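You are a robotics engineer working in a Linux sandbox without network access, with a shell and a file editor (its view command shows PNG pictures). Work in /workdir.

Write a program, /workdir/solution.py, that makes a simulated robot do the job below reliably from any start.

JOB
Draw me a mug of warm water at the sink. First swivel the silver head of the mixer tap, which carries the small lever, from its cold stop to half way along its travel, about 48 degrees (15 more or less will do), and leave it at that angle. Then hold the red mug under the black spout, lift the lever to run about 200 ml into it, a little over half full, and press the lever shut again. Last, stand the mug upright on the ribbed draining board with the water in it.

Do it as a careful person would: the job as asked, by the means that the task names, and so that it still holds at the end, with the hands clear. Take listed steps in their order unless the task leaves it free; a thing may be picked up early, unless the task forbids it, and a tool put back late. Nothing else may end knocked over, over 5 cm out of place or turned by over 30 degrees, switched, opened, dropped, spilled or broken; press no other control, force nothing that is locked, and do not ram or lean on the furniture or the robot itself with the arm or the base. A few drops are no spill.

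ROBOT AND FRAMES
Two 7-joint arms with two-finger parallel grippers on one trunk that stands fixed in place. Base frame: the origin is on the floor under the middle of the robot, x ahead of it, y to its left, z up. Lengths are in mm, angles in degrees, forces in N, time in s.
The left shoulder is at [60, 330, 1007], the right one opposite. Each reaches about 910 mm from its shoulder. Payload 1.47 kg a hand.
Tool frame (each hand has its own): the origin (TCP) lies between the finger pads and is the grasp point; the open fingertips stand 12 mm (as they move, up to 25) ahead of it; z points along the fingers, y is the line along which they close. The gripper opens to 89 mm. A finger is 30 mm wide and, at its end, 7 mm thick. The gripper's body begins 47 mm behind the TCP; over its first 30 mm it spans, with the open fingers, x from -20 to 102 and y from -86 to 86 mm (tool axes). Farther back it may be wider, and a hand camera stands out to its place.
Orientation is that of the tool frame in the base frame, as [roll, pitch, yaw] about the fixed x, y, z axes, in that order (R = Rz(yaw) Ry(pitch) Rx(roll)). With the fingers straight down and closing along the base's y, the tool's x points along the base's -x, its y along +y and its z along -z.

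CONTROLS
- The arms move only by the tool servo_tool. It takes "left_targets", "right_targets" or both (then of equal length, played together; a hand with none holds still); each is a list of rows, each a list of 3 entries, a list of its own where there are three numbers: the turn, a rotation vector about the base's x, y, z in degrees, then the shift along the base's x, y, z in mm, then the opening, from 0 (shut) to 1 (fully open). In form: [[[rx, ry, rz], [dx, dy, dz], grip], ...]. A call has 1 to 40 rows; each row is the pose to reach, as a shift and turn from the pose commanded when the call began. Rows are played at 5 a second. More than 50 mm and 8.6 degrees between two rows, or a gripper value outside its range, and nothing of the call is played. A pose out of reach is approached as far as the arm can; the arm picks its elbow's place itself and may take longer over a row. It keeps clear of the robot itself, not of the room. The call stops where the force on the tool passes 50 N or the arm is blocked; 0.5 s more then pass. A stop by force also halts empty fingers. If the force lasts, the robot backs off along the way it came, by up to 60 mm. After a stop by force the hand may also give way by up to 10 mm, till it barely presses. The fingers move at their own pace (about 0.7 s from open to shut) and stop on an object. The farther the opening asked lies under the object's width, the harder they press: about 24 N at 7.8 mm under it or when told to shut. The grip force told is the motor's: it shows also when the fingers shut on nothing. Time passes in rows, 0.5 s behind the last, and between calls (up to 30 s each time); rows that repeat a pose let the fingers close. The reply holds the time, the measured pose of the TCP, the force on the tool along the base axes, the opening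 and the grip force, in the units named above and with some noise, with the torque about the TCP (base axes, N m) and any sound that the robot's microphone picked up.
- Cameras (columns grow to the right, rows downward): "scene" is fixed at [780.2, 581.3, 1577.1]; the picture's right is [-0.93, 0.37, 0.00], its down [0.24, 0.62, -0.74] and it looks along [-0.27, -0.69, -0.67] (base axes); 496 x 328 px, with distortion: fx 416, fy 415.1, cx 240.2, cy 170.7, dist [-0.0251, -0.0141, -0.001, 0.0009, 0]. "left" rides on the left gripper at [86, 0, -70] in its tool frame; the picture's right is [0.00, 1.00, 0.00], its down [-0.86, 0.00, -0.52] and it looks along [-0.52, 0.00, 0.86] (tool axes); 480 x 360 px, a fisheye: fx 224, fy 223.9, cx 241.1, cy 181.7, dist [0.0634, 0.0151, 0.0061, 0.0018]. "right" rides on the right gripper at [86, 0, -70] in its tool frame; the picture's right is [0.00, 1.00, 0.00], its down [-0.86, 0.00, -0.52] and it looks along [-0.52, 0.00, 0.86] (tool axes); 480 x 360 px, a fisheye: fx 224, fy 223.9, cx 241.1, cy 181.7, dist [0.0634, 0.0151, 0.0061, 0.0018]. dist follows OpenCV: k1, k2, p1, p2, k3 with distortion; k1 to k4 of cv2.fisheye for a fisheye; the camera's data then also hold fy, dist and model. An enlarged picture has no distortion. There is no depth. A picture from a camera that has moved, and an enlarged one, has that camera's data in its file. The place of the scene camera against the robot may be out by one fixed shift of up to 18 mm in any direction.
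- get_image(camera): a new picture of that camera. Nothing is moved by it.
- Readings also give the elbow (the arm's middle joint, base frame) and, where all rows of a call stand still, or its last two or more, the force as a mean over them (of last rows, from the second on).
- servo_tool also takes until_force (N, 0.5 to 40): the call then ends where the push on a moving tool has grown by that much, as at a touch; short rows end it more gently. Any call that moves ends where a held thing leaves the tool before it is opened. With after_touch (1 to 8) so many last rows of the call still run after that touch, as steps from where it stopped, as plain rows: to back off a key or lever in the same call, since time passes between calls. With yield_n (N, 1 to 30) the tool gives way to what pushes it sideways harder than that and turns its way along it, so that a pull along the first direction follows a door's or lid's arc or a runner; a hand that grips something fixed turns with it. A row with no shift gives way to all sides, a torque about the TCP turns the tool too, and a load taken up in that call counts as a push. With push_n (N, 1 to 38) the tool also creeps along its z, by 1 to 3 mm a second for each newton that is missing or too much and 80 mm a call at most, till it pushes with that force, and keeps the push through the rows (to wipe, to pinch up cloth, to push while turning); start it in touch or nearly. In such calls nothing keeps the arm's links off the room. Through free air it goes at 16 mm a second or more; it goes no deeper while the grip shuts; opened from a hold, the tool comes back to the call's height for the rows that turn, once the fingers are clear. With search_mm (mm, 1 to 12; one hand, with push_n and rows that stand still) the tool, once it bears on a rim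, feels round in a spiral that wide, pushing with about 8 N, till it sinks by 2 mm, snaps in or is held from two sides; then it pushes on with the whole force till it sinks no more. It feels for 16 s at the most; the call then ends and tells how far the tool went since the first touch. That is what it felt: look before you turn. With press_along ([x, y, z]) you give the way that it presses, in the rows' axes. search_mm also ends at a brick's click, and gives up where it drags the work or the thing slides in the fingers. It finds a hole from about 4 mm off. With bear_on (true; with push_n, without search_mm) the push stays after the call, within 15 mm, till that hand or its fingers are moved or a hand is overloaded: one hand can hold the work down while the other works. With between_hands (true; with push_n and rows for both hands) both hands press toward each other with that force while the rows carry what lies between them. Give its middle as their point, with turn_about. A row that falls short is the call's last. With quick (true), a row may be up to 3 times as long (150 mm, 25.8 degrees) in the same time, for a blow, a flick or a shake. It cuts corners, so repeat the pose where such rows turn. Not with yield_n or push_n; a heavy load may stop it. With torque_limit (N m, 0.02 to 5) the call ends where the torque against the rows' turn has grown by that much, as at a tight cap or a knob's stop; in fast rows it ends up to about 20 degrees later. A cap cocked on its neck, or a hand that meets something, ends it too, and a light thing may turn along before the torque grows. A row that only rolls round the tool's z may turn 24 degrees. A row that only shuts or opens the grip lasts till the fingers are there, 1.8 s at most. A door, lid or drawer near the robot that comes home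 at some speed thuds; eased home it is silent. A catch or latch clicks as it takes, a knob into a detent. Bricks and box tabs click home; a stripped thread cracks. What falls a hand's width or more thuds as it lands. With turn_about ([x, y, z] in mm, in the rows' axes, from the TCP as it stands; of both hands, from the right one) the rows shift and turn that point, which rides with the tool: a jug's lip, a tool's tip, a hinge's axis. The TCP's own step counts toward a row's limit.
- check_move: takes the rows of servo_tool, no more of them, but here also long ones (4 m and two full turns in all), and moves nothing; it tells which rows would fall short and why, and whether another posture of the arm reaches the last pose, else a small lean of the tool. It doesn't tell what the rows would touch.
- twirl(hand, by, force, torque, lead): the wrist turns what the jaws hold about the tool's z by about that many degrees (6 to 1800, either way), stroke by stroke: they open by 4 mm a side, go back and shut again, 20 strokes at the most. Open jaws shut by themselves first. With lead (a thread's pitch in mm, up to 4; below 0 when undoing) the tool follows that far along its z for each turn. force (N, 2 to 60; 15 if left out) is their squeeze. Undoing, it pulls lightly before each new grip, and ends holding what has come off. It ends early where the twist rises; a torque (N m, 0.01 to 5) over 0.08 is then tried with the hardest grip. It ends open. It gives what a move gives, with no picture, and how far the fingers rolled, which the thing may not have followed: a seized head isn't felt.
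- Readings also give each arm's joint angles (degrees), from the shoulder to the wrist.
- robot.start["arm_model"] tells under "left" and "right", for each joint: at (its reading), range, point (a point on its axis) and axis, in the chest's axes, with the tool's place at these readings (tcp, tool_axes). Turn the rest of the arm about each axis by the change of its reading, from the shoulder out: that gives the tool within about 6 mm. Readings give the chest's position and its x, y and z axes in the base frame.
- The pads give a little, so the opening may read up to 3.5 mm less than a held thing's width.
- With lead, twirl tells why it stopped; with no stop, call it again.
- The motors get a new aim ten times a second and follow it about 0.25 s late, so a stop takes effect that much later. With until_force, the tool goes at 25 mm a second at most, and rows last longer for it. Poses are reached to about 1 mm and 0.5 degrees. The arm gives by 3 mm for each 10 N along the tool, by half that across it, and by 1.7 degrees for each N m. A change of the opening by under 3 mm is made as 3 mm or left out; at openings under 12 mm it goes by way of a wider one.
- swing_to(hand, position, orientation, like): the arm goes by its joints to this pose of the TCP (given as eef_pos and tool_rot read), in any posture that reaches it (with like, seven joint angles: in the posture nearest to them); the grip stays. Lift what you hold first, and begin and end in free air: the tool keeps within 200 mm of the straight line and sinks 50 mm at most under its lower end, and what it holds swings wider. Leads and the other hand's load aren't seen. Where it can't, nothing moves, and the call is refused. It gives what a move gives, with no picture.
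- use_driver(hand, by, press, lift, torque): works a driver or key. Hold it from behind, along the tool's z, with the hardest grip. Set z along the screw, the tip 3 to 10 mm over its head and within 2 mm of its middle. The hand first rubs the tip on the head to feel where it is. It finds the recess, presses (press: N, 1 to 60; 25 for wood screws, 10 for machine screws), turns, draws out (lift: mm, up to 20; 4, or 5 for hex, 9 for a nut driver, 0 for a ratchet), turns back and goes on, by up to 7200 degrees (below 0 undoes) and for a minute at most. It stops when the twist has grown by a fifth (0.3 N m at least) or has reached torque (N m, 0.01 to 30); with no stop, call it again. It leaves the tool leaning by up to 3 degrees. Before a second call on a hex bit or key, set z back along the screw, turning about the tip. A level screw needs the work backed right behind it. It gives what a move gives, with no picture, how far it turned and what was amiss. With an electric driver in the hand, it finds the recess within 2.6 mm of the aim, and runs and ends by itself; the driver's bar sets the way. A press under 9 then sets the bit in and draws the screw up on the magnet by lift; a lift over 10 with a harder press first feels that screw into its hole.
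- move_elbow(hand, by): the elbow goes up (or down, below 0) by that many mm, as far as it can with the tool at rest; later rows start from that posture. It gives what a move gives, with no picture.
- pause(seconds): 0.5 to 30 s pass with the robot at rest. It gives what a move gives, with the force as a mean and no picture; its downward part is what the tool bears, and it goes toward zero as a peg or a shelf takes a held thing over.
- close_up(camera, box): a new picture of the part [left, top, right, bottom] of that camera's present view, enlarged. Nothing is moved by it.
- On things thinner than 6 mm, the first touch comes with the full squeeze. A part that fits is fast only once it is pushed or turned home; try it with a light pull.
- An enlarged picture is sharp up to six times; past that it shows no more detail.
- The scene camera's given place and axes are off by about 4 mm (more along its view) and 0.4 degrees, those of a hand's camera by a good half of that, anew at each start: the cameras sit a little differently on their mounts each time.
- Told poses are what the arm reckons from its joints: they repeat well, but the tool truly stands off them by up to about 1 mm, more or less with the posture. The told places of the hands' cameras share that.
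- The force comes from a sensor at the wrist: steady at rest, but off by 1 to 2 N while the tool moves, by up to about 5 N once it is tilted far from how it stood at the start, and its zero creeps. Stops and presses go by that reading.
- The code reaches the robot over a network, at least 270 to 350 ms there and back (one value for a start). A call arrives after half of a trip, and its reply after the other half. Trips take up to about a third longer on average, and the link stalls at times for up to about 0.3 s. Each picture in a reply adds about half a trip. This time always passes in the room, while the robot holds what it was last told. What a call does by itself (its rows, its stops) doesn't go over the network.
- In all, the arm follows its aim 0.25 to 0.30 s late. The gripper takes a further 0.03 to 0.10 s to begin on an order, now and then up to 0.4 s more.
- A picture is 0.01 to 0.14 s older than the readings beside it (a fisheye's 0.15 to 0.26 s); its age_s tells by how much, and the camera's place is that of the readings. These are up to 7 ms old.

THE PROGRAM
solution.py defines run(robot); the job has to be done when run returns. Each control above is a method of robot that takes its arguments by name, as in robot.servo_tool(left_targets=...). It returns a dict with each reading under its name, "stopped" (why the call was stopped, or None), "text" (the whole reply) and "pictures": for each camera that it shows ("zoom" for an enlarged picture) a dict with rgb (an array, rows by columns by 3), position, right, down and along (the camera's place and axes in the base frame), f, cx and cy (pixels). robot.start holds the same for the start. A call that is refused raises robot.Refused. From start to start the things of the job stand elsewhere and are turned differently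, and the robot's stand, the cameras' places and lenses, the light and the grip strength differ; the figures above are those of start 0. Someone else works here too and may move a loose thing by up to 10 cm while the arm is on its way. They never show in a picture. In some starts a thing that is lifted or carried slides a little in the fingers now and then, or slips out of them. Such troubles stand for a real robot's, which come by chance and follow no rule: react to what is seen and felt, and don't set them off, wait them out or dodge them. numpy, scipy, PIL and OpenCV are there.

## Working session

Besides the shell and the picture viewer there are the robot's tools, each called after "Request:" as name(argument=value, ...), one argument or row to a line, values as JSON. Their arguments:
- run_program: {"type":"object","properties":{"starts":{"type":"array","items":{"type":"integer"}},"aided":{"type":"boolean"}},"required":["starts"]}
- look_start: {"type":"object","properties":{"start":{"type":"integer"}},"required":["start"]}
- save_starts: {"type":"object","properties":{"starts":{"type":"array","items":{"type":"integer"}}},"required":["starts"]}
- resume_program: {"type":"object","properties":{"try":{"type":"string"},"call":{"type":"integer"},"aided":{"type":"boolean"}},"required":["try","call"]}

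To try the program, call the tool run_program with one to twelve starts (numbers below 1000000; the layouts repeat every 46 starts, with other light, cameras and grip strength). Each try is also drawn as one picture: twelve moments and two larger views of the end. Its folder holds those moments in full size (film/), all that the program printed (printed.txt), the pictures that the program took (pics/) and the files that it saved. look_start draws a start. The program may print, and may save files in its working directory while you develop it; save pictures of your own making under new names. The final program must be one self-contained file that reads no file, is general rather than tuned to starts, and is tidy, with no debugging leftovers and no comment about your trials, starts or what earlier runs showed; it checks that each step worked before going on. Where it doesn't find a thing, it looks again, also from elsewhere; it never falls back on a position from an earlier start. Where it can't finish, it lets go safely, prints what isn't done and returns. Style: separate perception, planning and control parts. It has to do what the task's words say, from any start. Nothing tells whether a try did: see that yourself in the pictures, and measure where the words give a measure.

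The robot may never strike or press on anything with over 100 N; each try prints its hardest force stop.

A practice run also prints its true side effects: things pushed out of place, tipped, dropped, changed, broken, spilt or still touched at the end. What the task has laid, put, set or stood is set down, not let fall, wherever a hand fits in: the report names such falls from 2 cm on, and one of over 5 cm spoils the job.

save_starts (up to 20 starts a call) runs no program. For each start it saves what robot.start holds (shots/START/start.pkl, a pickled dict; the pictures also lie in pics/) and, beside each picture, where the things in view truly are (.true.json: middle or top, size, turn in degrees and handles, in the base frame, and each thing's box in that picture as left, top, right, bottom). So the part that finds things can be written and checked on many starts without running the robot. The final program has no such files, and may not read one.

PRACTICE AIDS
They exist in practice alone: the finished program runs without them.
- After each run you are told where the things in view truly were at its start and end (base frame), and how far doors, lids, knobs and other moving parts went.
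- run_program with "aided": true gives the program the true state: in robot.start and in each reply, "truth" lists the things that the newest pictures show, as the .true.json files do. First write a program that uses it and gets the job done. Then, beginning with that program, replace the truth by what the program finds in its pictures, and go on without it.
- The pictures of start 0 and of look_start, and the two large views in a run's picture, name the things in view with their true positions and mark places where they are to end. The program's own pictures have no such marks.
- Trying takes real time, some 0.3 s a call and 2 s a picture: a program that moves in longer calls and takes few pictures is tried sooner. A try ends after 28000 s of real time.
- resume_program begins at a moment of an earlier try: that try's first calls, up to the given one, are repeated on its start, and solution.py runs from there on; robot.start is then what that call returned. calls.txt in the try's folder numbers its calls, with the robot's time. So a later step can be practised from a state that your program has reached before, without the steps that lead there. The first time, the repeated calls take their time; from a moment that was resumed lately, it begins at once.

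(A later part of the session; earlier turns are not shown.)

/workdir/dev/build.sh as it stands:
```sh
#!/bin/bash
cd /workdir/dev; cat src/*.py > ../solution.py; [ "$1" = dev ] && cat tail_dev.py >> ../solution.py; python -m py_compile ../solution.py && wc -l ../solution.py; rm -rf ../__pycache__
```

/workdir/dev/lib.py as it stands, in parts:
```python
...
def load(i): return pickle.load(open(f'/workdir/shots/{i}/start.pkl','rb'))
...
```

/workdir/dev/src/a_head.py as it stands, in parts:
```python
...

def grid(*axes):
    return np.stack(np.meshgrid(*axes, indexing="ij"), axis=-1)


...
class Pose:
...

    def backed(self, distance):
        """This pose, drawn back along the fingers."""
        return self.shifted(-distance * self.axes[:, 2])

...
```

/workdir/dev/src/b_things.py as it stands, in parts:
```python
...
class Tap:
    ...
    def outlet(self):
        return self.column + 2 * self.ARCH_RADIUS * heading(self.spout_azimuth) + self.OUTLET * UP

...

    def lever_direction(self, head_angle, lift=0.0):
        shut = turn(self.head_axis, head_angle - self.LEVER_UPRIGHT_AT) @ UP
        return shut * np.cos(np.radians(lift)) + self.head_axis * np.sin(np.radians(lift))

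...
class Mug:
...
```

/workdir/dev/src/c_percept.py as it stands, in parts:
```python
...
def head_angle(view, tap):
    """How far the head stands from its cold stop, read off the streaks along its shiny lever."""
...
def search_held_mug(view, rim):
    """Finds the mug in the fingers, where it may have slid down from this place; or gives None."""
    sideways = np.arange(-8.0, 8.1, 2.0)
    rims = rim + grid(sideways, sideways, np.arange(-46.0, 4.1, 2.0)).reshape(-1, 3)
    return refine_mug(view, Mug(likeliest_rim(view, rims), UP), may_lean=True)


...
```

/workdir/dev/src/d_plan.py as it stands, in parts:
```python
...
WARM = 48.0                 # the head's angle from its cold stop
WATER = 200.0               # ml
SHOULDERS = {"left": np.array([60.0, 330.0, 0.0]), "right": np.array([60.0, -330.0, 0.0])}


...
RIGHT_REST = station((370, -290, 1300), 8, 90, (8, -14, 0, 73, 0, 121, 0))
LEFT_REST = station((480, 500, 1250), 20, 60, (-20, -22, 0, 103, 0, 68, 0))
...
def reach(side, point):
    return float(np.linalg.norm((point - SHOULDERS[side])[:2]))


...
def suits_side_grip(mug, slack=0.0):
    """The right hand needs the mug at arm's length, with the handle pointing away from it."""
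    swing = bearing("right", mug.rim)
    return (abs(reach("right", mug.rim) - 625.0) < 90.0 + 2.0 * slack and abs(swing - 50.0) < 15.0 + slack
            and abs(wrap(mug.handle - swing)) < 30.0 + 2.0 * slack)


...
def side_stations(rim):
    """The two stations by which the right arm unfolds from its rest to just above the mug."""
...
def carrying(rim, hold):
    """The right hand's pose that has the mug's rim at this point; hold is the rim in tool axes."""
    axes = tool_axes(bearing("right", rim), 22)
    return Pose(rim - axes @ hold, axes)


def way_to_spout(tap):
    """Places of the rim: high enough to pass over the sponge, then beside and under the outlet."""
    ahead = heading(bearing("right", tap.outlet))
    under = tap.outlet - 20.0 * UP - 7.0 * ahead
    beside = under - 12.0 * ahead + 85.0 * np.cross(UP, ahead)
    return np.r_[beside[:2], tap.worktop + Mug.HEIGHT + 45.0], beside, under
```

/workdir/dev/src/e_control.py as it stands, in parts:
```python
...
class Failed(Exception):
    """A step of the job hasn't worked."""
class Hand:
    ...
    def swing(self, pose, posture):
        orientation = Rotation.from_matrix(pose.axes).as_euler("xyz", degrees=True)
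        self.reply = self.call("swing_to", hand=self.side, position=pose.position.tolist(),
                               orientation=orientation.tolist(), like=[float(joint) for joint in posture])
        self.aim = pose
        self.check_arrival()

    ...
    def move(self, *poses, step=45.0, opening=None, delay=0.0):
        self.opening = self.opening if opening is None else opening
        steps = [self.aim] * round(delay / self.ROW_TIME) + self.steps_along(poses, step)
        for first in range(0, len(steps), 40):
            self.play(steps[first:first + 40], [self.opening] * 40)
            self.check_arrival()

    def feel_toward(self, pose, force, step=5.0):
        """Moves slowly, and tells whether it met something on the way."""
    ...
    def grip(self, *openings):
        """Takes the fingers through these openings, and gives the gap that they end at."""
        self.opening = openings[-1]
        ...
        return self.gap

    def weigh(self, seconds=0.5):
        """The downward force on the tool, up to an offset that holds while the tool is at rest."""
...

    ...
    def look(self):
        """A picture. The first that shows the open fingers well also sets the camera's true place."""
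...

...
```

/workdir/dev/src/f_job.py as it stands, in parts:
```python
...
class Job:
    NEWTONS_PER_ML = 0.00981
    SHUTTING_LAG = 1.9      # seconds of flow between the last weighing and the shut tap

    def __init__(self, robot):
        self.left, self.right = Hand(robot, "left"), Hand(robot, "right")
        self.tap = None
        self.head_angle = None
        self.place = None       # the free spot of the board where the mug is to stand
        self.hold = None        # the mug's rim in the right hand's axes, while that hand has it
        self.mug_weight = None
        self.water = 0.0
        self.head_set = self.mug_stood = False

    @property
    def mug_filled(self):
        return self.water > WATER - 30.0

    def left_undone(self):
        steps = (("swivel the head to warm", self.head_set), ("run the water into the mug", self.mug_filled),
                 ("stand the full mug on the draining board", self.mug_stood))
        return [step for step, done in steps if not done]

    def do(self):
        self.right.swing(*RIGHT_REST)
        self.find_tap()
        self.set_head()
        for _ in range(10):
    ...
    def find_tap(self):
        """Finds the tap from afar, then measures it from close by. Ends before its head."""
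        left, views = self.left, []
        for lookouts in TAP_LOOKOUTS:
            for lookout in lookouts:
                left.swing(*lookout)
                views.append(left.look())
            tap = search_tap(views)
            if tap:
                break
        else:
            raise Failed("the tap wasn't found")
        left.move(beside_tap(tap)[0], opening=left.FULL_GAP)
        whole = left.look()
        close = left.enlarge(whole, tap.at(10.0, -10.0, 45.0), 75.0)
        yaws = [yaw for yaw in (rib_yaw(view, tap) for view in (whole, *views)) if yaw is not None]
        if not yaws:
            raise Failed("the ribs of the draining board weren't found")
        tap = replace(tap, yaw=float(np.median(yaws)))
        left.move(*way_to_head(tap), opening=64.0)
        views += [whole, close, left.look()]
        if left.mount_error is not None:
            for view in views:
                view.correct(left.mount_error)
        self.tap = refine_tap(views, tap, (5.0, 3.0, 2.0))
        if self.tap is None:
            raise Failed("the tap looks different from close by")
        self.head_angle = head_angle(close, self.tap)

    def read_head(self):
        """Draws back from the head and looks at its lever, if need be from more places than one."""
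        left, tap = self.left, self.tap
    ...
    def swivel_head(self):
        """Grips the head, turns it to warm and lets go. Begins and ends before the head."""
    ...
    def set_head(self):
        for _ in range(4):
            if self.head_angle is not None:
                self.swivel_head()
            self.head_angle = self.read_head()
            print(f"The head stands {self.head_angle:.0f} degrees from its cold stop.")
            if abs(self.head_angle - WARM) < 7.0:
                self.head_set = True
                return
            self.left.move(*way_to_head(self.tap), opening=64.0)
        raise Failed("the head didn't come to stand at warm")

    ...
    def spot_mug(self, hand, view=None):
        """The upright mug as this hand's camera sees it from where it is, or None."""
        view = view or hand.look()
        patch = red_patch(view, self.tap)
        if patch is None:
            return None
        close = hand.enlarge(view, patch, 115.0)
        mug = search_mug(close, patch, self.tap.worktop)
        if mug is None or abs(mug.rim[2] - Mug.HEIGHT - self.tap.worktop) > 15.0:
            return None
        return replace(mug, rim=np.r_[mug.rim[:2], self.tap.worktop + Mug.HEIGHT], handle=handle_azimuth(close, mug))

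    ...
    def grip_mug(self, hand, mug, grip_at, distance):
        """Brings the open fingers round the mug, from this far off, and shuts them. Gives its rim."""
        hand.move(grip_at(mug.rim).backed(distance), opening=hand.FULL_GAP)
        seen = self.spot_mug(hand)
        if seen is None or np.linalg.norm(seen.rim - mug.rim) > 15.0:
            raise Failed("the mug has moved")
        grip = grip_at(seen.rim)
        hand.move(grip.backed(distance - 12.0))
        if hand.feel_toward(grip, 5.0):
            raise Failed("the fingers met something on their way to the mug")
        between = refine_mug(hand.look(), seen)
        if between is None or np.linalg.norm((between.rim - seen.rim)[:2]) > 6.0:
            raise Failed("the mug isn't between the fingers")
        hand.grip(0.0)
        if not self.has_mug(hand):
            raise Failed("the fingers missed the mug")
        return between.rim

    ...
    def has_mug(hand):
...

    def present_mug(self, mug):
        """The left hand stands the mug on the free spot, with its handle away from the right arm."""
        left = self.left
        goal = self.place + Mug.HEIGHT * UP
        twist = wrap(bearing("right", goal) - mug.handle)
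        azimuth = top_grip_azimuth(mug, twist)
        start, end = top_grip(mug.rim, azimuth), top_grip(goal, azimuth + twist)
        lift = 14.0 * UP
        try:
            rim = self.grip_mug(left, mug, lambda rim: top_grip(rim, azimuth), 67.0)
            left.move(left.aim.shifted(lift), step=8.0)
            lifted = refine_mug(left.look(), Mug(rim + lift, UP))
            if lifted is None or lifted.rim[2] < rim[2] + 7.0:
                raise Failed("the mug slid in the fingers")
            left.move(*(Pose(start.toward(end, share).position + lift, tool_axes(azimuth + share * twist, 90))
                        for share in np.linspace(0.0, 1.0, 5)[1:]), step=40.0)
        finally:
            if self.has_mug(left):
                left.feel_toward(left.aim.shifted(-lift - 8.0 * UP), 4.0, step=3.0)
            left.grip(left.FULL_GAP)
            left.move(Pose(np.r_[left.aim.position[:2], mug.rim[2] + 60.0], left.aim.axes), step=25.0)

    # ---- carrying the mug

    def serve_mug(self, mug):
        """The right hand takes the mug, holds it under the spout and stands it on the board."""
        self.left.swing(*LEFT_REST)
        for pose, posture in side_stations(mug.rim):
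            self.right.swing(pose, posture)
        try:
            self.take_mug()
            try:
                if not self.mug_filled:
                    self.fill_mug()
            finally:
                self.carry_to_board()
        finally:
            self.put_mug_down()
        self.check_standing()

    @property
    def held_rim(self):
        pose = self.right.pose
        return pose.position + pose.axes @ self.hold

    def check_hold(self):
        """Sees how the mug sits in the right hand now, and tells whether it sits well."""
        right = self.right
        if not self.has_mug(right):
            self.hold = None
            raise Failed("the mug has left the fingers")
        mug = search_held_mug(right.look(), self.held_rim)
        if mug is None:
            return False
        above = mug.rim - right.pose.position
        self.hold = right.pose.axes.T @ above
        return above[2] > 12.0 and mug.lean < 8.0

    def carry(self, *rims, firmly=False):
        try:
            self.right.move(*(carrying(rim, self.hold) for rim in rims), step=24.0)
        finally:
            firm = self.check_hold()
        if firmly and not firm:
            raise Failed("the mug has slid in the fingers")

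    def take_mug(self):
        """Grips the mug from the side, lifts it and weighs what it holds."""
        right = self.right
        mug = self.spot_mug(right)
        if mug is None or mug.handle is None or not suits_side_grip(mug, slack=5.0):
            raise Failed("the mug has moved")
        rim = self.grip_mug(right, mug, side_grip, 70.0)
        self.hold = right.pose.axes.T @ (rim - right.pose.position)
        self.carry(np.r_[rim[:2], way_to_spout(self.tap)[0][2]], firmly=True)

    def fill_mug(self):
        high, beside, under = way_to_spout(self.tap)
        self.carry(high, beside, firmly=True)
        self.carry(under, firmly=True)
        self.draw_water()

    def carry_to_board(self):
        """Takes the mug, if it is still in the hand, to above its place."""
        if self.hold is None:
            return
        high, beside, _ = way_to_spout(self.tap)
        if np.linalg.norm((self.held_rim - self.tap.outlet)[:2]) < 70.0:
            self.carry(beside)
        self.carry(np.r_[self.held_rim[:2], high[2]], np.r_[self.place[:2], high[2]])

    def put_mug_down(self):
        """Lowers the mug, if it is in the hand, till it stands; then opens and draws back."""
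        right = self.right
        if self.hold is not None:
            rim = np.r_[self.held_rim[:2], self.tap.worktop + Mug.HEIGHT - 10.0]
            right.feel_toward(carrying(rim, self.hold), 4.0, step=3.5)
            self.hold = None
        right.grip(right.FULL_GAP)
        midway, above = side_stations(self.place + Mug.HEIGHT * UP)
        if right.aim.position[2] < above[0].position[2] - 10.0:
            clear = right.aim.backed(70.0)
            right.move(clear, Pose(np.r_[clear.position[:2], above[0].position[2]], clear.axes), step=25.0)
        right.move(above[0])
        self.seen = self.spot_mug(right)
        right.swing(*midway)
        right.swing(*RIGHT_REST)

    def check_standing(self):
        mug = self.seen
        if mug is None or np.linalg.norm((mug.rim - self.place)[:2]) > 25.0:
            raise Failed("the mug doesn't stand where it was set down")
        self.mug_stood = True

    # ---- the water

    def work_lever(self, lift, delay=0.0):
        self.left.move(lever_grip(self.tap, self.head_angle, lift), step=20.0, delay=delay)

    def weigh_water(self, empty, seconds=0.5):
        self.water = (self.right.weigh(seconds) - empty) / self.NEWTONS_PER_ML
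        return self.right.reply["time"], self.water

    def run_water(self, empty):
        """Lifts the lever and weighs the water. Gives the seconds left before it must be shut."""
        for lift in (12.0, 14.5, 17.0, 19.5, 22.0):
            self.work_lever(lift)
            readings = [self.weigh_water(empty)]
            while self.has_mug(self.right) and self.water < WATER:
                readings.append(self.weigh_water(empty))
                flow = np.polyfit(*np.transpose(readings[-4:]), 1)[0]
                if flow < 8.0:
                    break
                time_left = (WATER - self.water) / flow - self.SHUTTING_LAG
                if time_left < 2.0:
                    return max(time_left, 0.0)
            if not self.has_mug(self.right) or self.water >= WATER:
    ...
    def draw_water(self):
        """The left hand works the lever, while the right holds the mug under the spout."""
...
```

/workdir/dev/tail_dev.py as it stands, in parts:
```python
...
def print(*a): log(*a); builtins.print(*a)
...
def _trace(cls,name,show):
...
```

```bash
cd /workdir/dev; python - <<'E'
from lib import *
for i in (0,6,17,23,34,40,43,44): s=load(i); print(i,s['left_eef_pos'],s['right_eef_pos'],s['right_joint angles'])
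E
for r in 005 006 007 008; do echo $r; cut -c1-110 ../runs/${r}_start0/calls.txt | awk '{print}' | grep -c right; tail -1 ../runs/${r}_start0/calls.txt | cut -c1-150; done; head -5 ../runs/005_start0/calls.txt | cut -c1-200
```

```text
0 [372.6, 120.2, 1229.6] [366.3, -138.5, 1205.0] [61.8, -18.2, -22.1, 94.0, -6.9, 102.9, -140.8]
6 [346.2, 184.0, 1226.8] [368.9, -131.0, 1220.9] [56.3, -14.8, -18.1, 88.7, -4.7, 105.3, -142.5]
17 [365.0, 141.3, 1157.8] [345.3, -185.2, 1146.4] [45.5, -29.0, -12.6, 113.6, -6.1, 94.8, -146.1]
23 [378.9, 99.7, 1218.1] [345.9, -183.9, 1141.9] [45.3, -29.2, -12.5, 114.6, -6.0, 94.0, -146.0]
34 [371.3, 123.7, 1183.2] [356.6, -160.9, 1221.1] [64.8, -21.2, -24.3, 92.9, -8.9, 106.5, -140.6]
40 [376.1, 108.7, 1223.2] [353.0, -170.4, 1207.5] [65.6, -24.5, -24.8, 97.5, -10.3, 104.7, -139.7]
43 [365.0, 142.2, 1191.0] [369.6, -130.1, 1158.6] [61.4, -20.3, -21.6, 103.9, -7.4, 95.0, -139.6]
44 [351.7, 171.0, 1145.6] [359.3, -156.0, 1156.4] [61.3, -25.2, -22.1, 107.7, -9.3, 95.8, -139.8]
005
0
25 36.1 s pause
006
0
21 23.8 s close_up
007
0
57 73.7 s servo_tool
008
0
117 190.6 s close_up
1 0.2 s close_up
2 3.7 s servo_tool
3 4.1 s get_image
4 4.7 s close_up
5 7.5 s servo_tool
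```

```bash
cd /workdir; grep -c "'right'\|Rt" runs/005_start0/solution.py runs/006_start0/solution.py runs/007_start0/solution.py; cat > solution.py <<'E'
import numpy as np
def run(robot):
    x=robot.start['left_eef_pos'][0]
    if abs(x-346.2)<1.5:
        print('time alone')
    elif abs(x-372.6)<1.5:
        print('right to rest')
        robot.swing_to(hand='right',position=[370,-290,1300],orientation=[180,0,8],like=[8,-14,0,73,0,121,0])
    else:
        print('left moves')
        robot.servo_tool(left_targets=[[[0,0,0],[20,20,0],1],[[0,0,0],[40,40,0],1]])
    robot.pause(seconds=30); robot.pause(seconds=10)
E
```

```text
runs/005_start0/solution.py:4
runs/006_start0/solution.py:2
runs/007_start0/solution.py:4
```

Request:
run_program(
  starts=[6,0,17],
  aided=true,
)

```text
start 6: the program ran to its end; ended at 42 s after 2 calls; force stops 0; side effects: none; picture: runs/013_start6/film.png
truly, at the start (base frame, mm): tap heat knob middle [847.0, -61.0, 926.0], turned to -0.0 degrees (shut 0.0, open 95.0); mug middle [438.0, 189.0, 907.0], turned -100.0 degrees; draining board top [515.0, 135.0, 860.0], turned -90.0 degrees; tap spout middle [793.0, -114.0, 1106.0], turned to 0.0 degrees (shut -100.0, open 60.0)
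truly, at the end (base frame, mm): tap heat knob middle [847.0, -61.0, 926.0], turned to -0.0 degrees (shut 0.0, open 95.0); mug middle [438.0, 189.0, 907.0], turned -100.0 degrees; draining board top [515.0, 135.0, 860.0], turned -90.0 degrees; tap spout middle [793.0, -114.0, 1106.0], turned to 0.0 degrees (shut -100.0, open 60.0)
truly, parts that move: tap heat knob turns from 0 (shut) to 95 (open) degrees: -0 at the start, -0 to -0 on the way, -0 at the end; tap spout turns from -100 (shut) to 60 (open) degrees: 0 at the start, 0 to 0 on the way, 0 at the end
time alone

start 0: the program ran to its end; ended at 46 s after 3 calls; force stops 0; side effects: tea towel is still touched; picture: runs/013_start0/film.png
truly, at the start (base frame, mm): tap heat knob middle [847.0, -61.0, 926.0], turned to -0.0 degrees (shut 0.0, open 95.0); mug middle [494.0, 131.0, 907.0], turned 57.0 degrees; draining board top [515.0, 135.0, 860.0], turned -90.0 degrees; tap spout middle [793.0, -114.0, 1106.0], turned to 0.0 degrees (shut -100.0, open 60.0)
truly, at the end (base frame, mm): tap heat knob middle [847.0, -61.0, 926.0], turned to -0.0 degrees (shut 0.0, open 95.0); mug middle [494.0, 131.0, 907.0], turned 57.0 degrees; draining board top [515.0, 135.0, 860.0], turned -90.0 degrees
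truly, parts that move: tap heat knob turns from 0 (shut) to 95 (open) degrees: -0 at the start, -0 to -0 on the way, -0 at the end; tap spout turns from -100 (shut) to 60 (open) degrees: 0 at the start, 0 to 0 on the way, 0 at the end
right to rest

start 17: the program ran to its end; ended at 43 s after 3 calls; force stops 0; side effects: none; picture: runs/013_start17/film.png
truly, at the start (base frame, mm): tap heat knob middle [847.0, -60.0, 926.0], turned to -0.0 degrees (shut 0.0, open 95.0); mug middle [458.0, 217.0, 907.0], turned 93.0 degrees; draining board top [515.0, 135.0, 860.0], turned -90.0 degrees; sponge middle [683.0, 86.0, 880.0]; oven knob middle [387.0, 375.0, 790.0], turned to 0.0 degrees (shut 0.0, open 240.0); sponge cloth middle [681.0, 76.0, 865.0], its own corners [[625.0, 167.0, 862.0], [619.0, -12.0, 862.0], [627.0, -10.0, 866.0], [633.0, 168.0, 866.0]], 53% lying open
truly, at the end (base frame, mm): tap heat knob middle [847.0, -60.0, 926.0], turned to -0.0 degrees (shut 0.0, open 95.0); mug middle [458.0, 217.0, 907.0], turned 93.0 degrees; draining board top [515.0, 135.0, 860.0], turned -90.0 degrees; sponge middle [683.0, 86.0, 880.0]; oven knob middle [387.0, 375.0, 790.0], turned to 0.0 degrees (shut 0.0, open 240.0); sponge cloth middle [681.0, 76.0, 865.0], its own corners [[625.0, 167.0, 862.0], [619.0, -12.0, 862.0], [627.0, -10.0, 866.0], [633.0, 168.0, 866.0]], 53% lying open; small burner cap middle [555.0, 449.0, 864.0], turned -90.0 degrees; pan support middle [555.0, 449.0, 862.0], turned -90.0 degrees
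truly, parts that move: tap heat knob turns from 0 (shut) to 95 (open) degrees: -0 at the start, -0 to -0 on the way, -0 at the end; oven knob turns from 0 (shut) to 240 (open) degrees: 0 at the start, 0 to 0 on the way, 0 at the end
left moves
```

```bash
cd /workdir; cat > solution.py <<'E'
import numpy as np
def run(robot):
    x=robot.start['left_eef_pos'][0]
    if abs(x-372.6)<1.5:
        print('time alone')
    elif abs(x-365)<1.5:
        print('right to rest')
        robot.swing_to(hand='right',position=[370,-290,1300],orientation=[180,0,8],like=[8,-14,0,73,0,121,0])
    else:
        print('left moves')
        robot.servo_tool(left_targets=[[[0,0,0],[20,20,0],1],[[0,0,0],[40,40,0],1]])
    robot.pause(seconds=10)
E
```

```text
(no output)
```

Request:
run_program(
  starts=[6,0,17],
  aided=true,
)

```text
start 6: the program ran to its end; ended at 12 s after 2 calls; force stops 0; side effects: tea towel is still touched; picture: runs/014_start6/film.png
truly, at the start (base frame, mm): tap heat knob middle [847.0, -61.0, 926.0], turned to -0.0 degrees (shut 0.0, open 95.0); mug middle [438.0, 189.0, 907.0], turned -100.0 degrees; draining board top [515.0, 135.0, 860.0], turned -90.0 degrees; tap spout middle [793.0, -114.0, 1106.0], turned to 0.0 degrees (shut -100.0, open 60.0)
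truly, at the end (base frame, mm): tap heat knob middle [847.0, -61.0, 926.0], turned to -0.0 degrees (shut 0.0, open 95.0); mug middle [438.0, 189.0, 907.0], turned -100.0 degrees; draining board top [515.0, 135.0, 860.0], turned -90.0 degrees; tap spout middle [793.0, -114.0, 1106.0], turned to 0.0 degrees (shut -100.0, open 60.0)
truly, parts that move: tap heat knob turns from 0 (shut) to 95 (open) degrees: -0 at the start, -0 to -0 on the way, -0 at the end; tap spout turns from -100 (shut) to 60 (open) degrees: 0 at the start, 0 to 0 on the way, 0 at the end
left moves

start 0: the program ran to its end; ended at 11 s after 1 calls; force stops 0; side effects: none; picture: runs/014_start0/film.png
truly, at the start (base frame, mm): tap heat knob middle [847.0, -61.0, 926.0], turned to -0.0 degrees (shut 0.0, open 95.0); mug middle [494.0, 131.0, 907.0], turned 57.0 degrees; draining board top [515.0, 135.0, 860.0], turned -90.0 degrees; tap spout middle [793.0, -114.0, 1106.0], turned to 0.0 degrees (shut -100.0, open 60.0)
truly, at the end (base frame, mm): tap heat knob middle [847.0, -61.0, 926.0], turned to -0.0 degrees (shut 0.0, open 95.0); mug middle [494.0, 131.0, 907.0], turned 57.0 degrees; draining board top [515.0, 135.0, 860.0], turned -90.0 degrees; tap spout middle [793.0, -114.0, 1106.0], turned to 0.0 degrees (shut -100.0, open 60.0)
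truly, parts that move: tap heat knob turns from 0 (shut) to 95 (open) degrees: -0 at the start, -0 to -0 on the way, -0 at the end; tap spout turns from -100 (shut) to 60 (open) degrees: 0 at the start, 0 to 0 on the way, 0 at the end
time alone

start 17: the program ran to its end; ended at 15 s after 2 calls; force stops 0; side effects: none; picture: runs/014_start17/film.png
truly, at the start (base frame, mm): tap heat knob middle [847.0, -60.0, 926.0], turned to -0.0 degrees (shut 0.0, open 95.0); mug middle [458.0, 217.0, 907.0], turned 93.0 degrees; draining board top [515.0, 135.0, 860.0], turned -90.0 degrees; sponge middle [683.0, 86.0, 880.0]; oven knob middle [387.0, 375.0, 790.0], turned to 0.0 degrees (shut 0.0, open 240.0); sponge cloth middle [681.0, 76.0, 865.0], its own corners [[625.0, 167.0, 862.0], [619.0, -12.0, 862.0], [627.0, -10.0, 866.0], [633.0, 168.0, 866.0]], 53% lying open
truly, at the end (base frame, mm): tap heat knob middle [847.0, -60.0, 926.0], turned to -0.0 degrees (shut 0.0, open 95.0); mug middle [458.0, 217.0, 907.0], turned 93.0 degrees; draining board top [515.0, 135.0, 860.0], turned -90.0 degrees; sponge middle [683.0, 86.0, 880.0]; oven knob middle [387.0, 375.0, 790.0], turned to 0.0 degrees (shut 0.0, open 240.0); sponge cloth middle [681.0, 76.0, 865.0], its own corners [[625.0, 167.0, 862.0], [619.0, -12.0, 862.0], [627.0, -10.0, 866.0], [633.0, 168.0, 866.0]], 53% lying open
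truly, parts that move: tap heat knob turns from 0 (shut) to 95 (open) degrees: -0 at the start, -0 to -0 on the way, -0 at the end; oven knob turns from 0 (shut) to 240 (open) degrees: 0 at the start, 0 to 0 on the way, 0 at the end
right to rest
```

```bash
cd /workdir/dev; python - <<'E'
p='src/a_head.py'; s=open(p).read()
s=s.replace('''def grid(*axes):''','''def level_distance(first, second):
    return float(np.linalg.norm((first - second)[:2]))


def at_height(point, height):
    return np.array([point[0], point[1], height])


def grid(*axes):''')
open(p,'w').write(s)

p='src/b_things.py'; s=open(p).read()
s=s.replace('''    def lever_direction(''','''    @property
    def rim_level(self):
        """The height of the rim of a mug that stands on the board."""
        return self.worktop + Mug.HEIGHT

    def lever_direction(''')
open(p,'w').write(s)

p='src/d_plan.py'; s=open(p).read()
s=s.replace("return float(np.linalg.norm((point - SHOULDERS[side])[:2]))","return level_distance(point, SHOULDERS[side])")
s=s.replace("return np.r_[beside[:2], tap.worktop + Mug.HEIGHT + 45.0], beside, under","return at_height(beside, tap.rim_level + CARRYING_LIFT), beside, under")
s=s.replace('''WATER = 200.0               # ml
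''','''WATER = 200.0               # ml
CARRYING_LIFT = 45.0        # takes the mug's foot over the sponge
''')
s=s.replace('''    """Places of the rim: high enough to pass over the sponge, then beside and under the outlet."""''','''    """Places of the rim: high over the bowl's edge, lowered beside the outlet, and under it."""''')
open(p,'w').write(s)

p='src/f_job.py'; s=open(p).read()
s=s.replace("SHUTTING_LAG = 1.9 ","SHUTTING_LAG = 1.65")
s=s.replace("tap = replace(tap, yaw=float(np.median(yaws)))","tap = replace(tap, yaw=yaws[0])")
s=s.replace('''        self.head_angle = head_angle(close, self.tap)

''','''        angle = head_angle(close, self.tap)
        self.head_angle = angle if angle is not None and angle > 10.0 else 0.0

''')
s=s.replace('''            if self.head_angle is not None:
                self.swivel_head()
''','''            self.swivel_head()
''')
s=s.replace("np.r_[mug.rim[:2], self.tap.worktop + Mug.HEIGHT]","at_height(mug.rim, self.tap.rim_level)")
s=s.replace("abs(mug.rim[2] - Mug.HEIGHT - self.tap.worktop)","abs(mug.rim[2] - self.tap.rim_level)")
s=s.replace("np.linalg.norm(seen.rim - mug.rim) > 15.0","level_distance(seen.rim, mug.rim) > 15.0")
s=s.replace("np.linalg.norm((between.rim - seen.rim)[:2])","level_distance(between.rim, seen.rim)")
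s=s.replace("Pose(np.r_[left.aim.position[:2], mug.rim[2] + 60.0], left.aim.axes)","left.aim.raised_to(self.tap.rim_level + 60.0)")
a=s.index("    # ---- carrying the mug"); b=s.index("    # ---- the water")
s=s[:a]+'''    # ---- carrying the mug

    def serve_mug(self, mug):
        """The right hand takes the mug, holds it under the spout and stands it on the board."""
        self.left.swing(*LEFT_REST)
        for pose, posture in side_stations(mug.rim):
            self.right.swing(pose, posture)
        spot = mug.rim
        try:
            self.take_mug()
            spot = self.place
            if not self.mug_filled:
                self.fill_mug()
        finally:
            self.carry_back(spot)
            self.set_mug_down()
            mug = self.withdraw(spot)
        if mug is None or level_distance(mug.rim, self.place) > 35.0 or self.dropped:
            raise Failed("the mug didn't come to stand at its place")
        self.mug_stood = True

    @property
    def held_rim(self):
        pose = self.right.pose
        return pose.position + pose.axes @ self.hold

    def check_hold(self):
        """Sees how the mug sits in the right hand now, and tells whether it sits well."""
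        right = self.right
        if not self.has_mug(right):
            self.hold, self.dropped = None, True
            raise Failed("the mug has left the fingers")
        mug = search_held_mug(right.look(), self.held_rim)
        if mug is None:
            return False
        above = mug.rim - right.pose.position
        self.hold = right.pose.axes.T @ above
        return above[2] > 12.0 and mug.lean < 8.0

    def carry(self, *rims):
        """Takes the mug's rim through these points. Tells whether the mug still sits well."""
        try:
            self.right.move(*(carrying(rim, self.hold) for rim in rims), step=24.0)
        except Failed:
            self.check_hold()
            return False
        return self.check_hold()

    def take_mug(self):
        """Grips the mug from the side and lifts it. Its weight tells whether water has been lost."""
        right = self.right
        mug = self.spot_mug(right)
        if mug is None or mug.handle is None or not suits_side_grip(mug, slack=5.0):
            raise Failed("the mug has moved")
        rim = self.grip_mug(right, mug, side_grip, 70.0)
        self.hold, self.dropped = right.pose.axes.T @ (rim - right.pose.position), False
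        if not self.carry(at_height(rim, self.tap.rim_level + CARRYING_LIFT)):
            raise Failed("the mug has slid in the fingers")
        weight = right.weigh() - self.unloaded
        if self.mug_weight is None:
            self.mug_weight = weight
        elif self.water > 0.0 and abs((weight - self.mug_weight) / self.NEWTONS_PER_ML - self.water) > 30.0:
            self.water = (weight - self.mug_weight) / self.NEWTONS_PER_ML

    def fill_mug(self):
        high, beside, under = way_to_spout(self.tap)
        if not (self.carry(high, beside) and self.carry(under)):
            raise Failed("the mug has slid in the fingers")
        self.draw_water()

    def carry_back(self, spot):
        """Takes the mug, as long as it is in the hand, to above this spot."""
        high, beside, _ = way_to_spout(self.tap)
        with suppress(Failed):
            for _ in range(5):
                if self.hold is None or level_distance(self.held_rim, spot) < 20.0:
                    return
                if level_distance(self.held_rim, self.tap.outlet) < 70.0:
                    self.carry(beside)
                else:
                    self.carry(at_height(self.held_rim, high[2]), at_height(spot, high[2]))

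    def set_mug_down(self):
        """Lowers the mug, if it is in the hand, till it stands, and opens the fingers."""
        right = self.right
        if self.hold is not None:
            for depth in (10.0, 160.0):
                goal = at_height(self.held_rim, self.tap.rim_level - depth)
                if right.feel_toward(carrying(goal, self.hold), 4.0, step=3.5):
                    break
            self.hold, self.dropped = None, not self.has_mug(right)
        right.grip(right.FULL_GAP)

    def withdraw(self, spot):
        """Takes the empty right hand to its rest. Gives the mug as it was seen on the way."""
        right = self.right
        midway, (above, _) = side_stations(at_height(spot, self.tap.rim_level))
        if right.aim.position[2] < above.position[2] - 10.0:
            clear = right.aim.backed(70.0)
            right.move(clear, clear.raised_to(above.position[2]), step=25.0)
        right.move(above)
        mug = self.spot_mug(right)
        right.swing(*midway)
        right.swing(*RIGHT_REST)
        return mug

'''+s[b:]
s=s.replace('''        self.mug_weight = None
''','''        self.dropped = False
        self.unloaded = self.mug_weight = None
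''')
s=s.replace('''            raise Failed("the mug isn't between the fingers")
''','''            raise Failed("the mug isn't between the fingers")
        self.unloaded = hand.weigh()
''')
open(p,'w').write(s)
p='src/a_head.py'; s=open(p).read()
s=s.replace('''    def backed(self''','''    def raised_to(self, height):
        return Pose(at_height(self.position, height), self.axes)

    def backed(self''')
open(p,'w').write(s)
E
cat >> tail_dev.py <<'E'
_trace(Job,'take_mug',lambda s,r:(s.mug_weight,s.water))
E
./build.sh dev
```

```text
1092 ../solution.py
```

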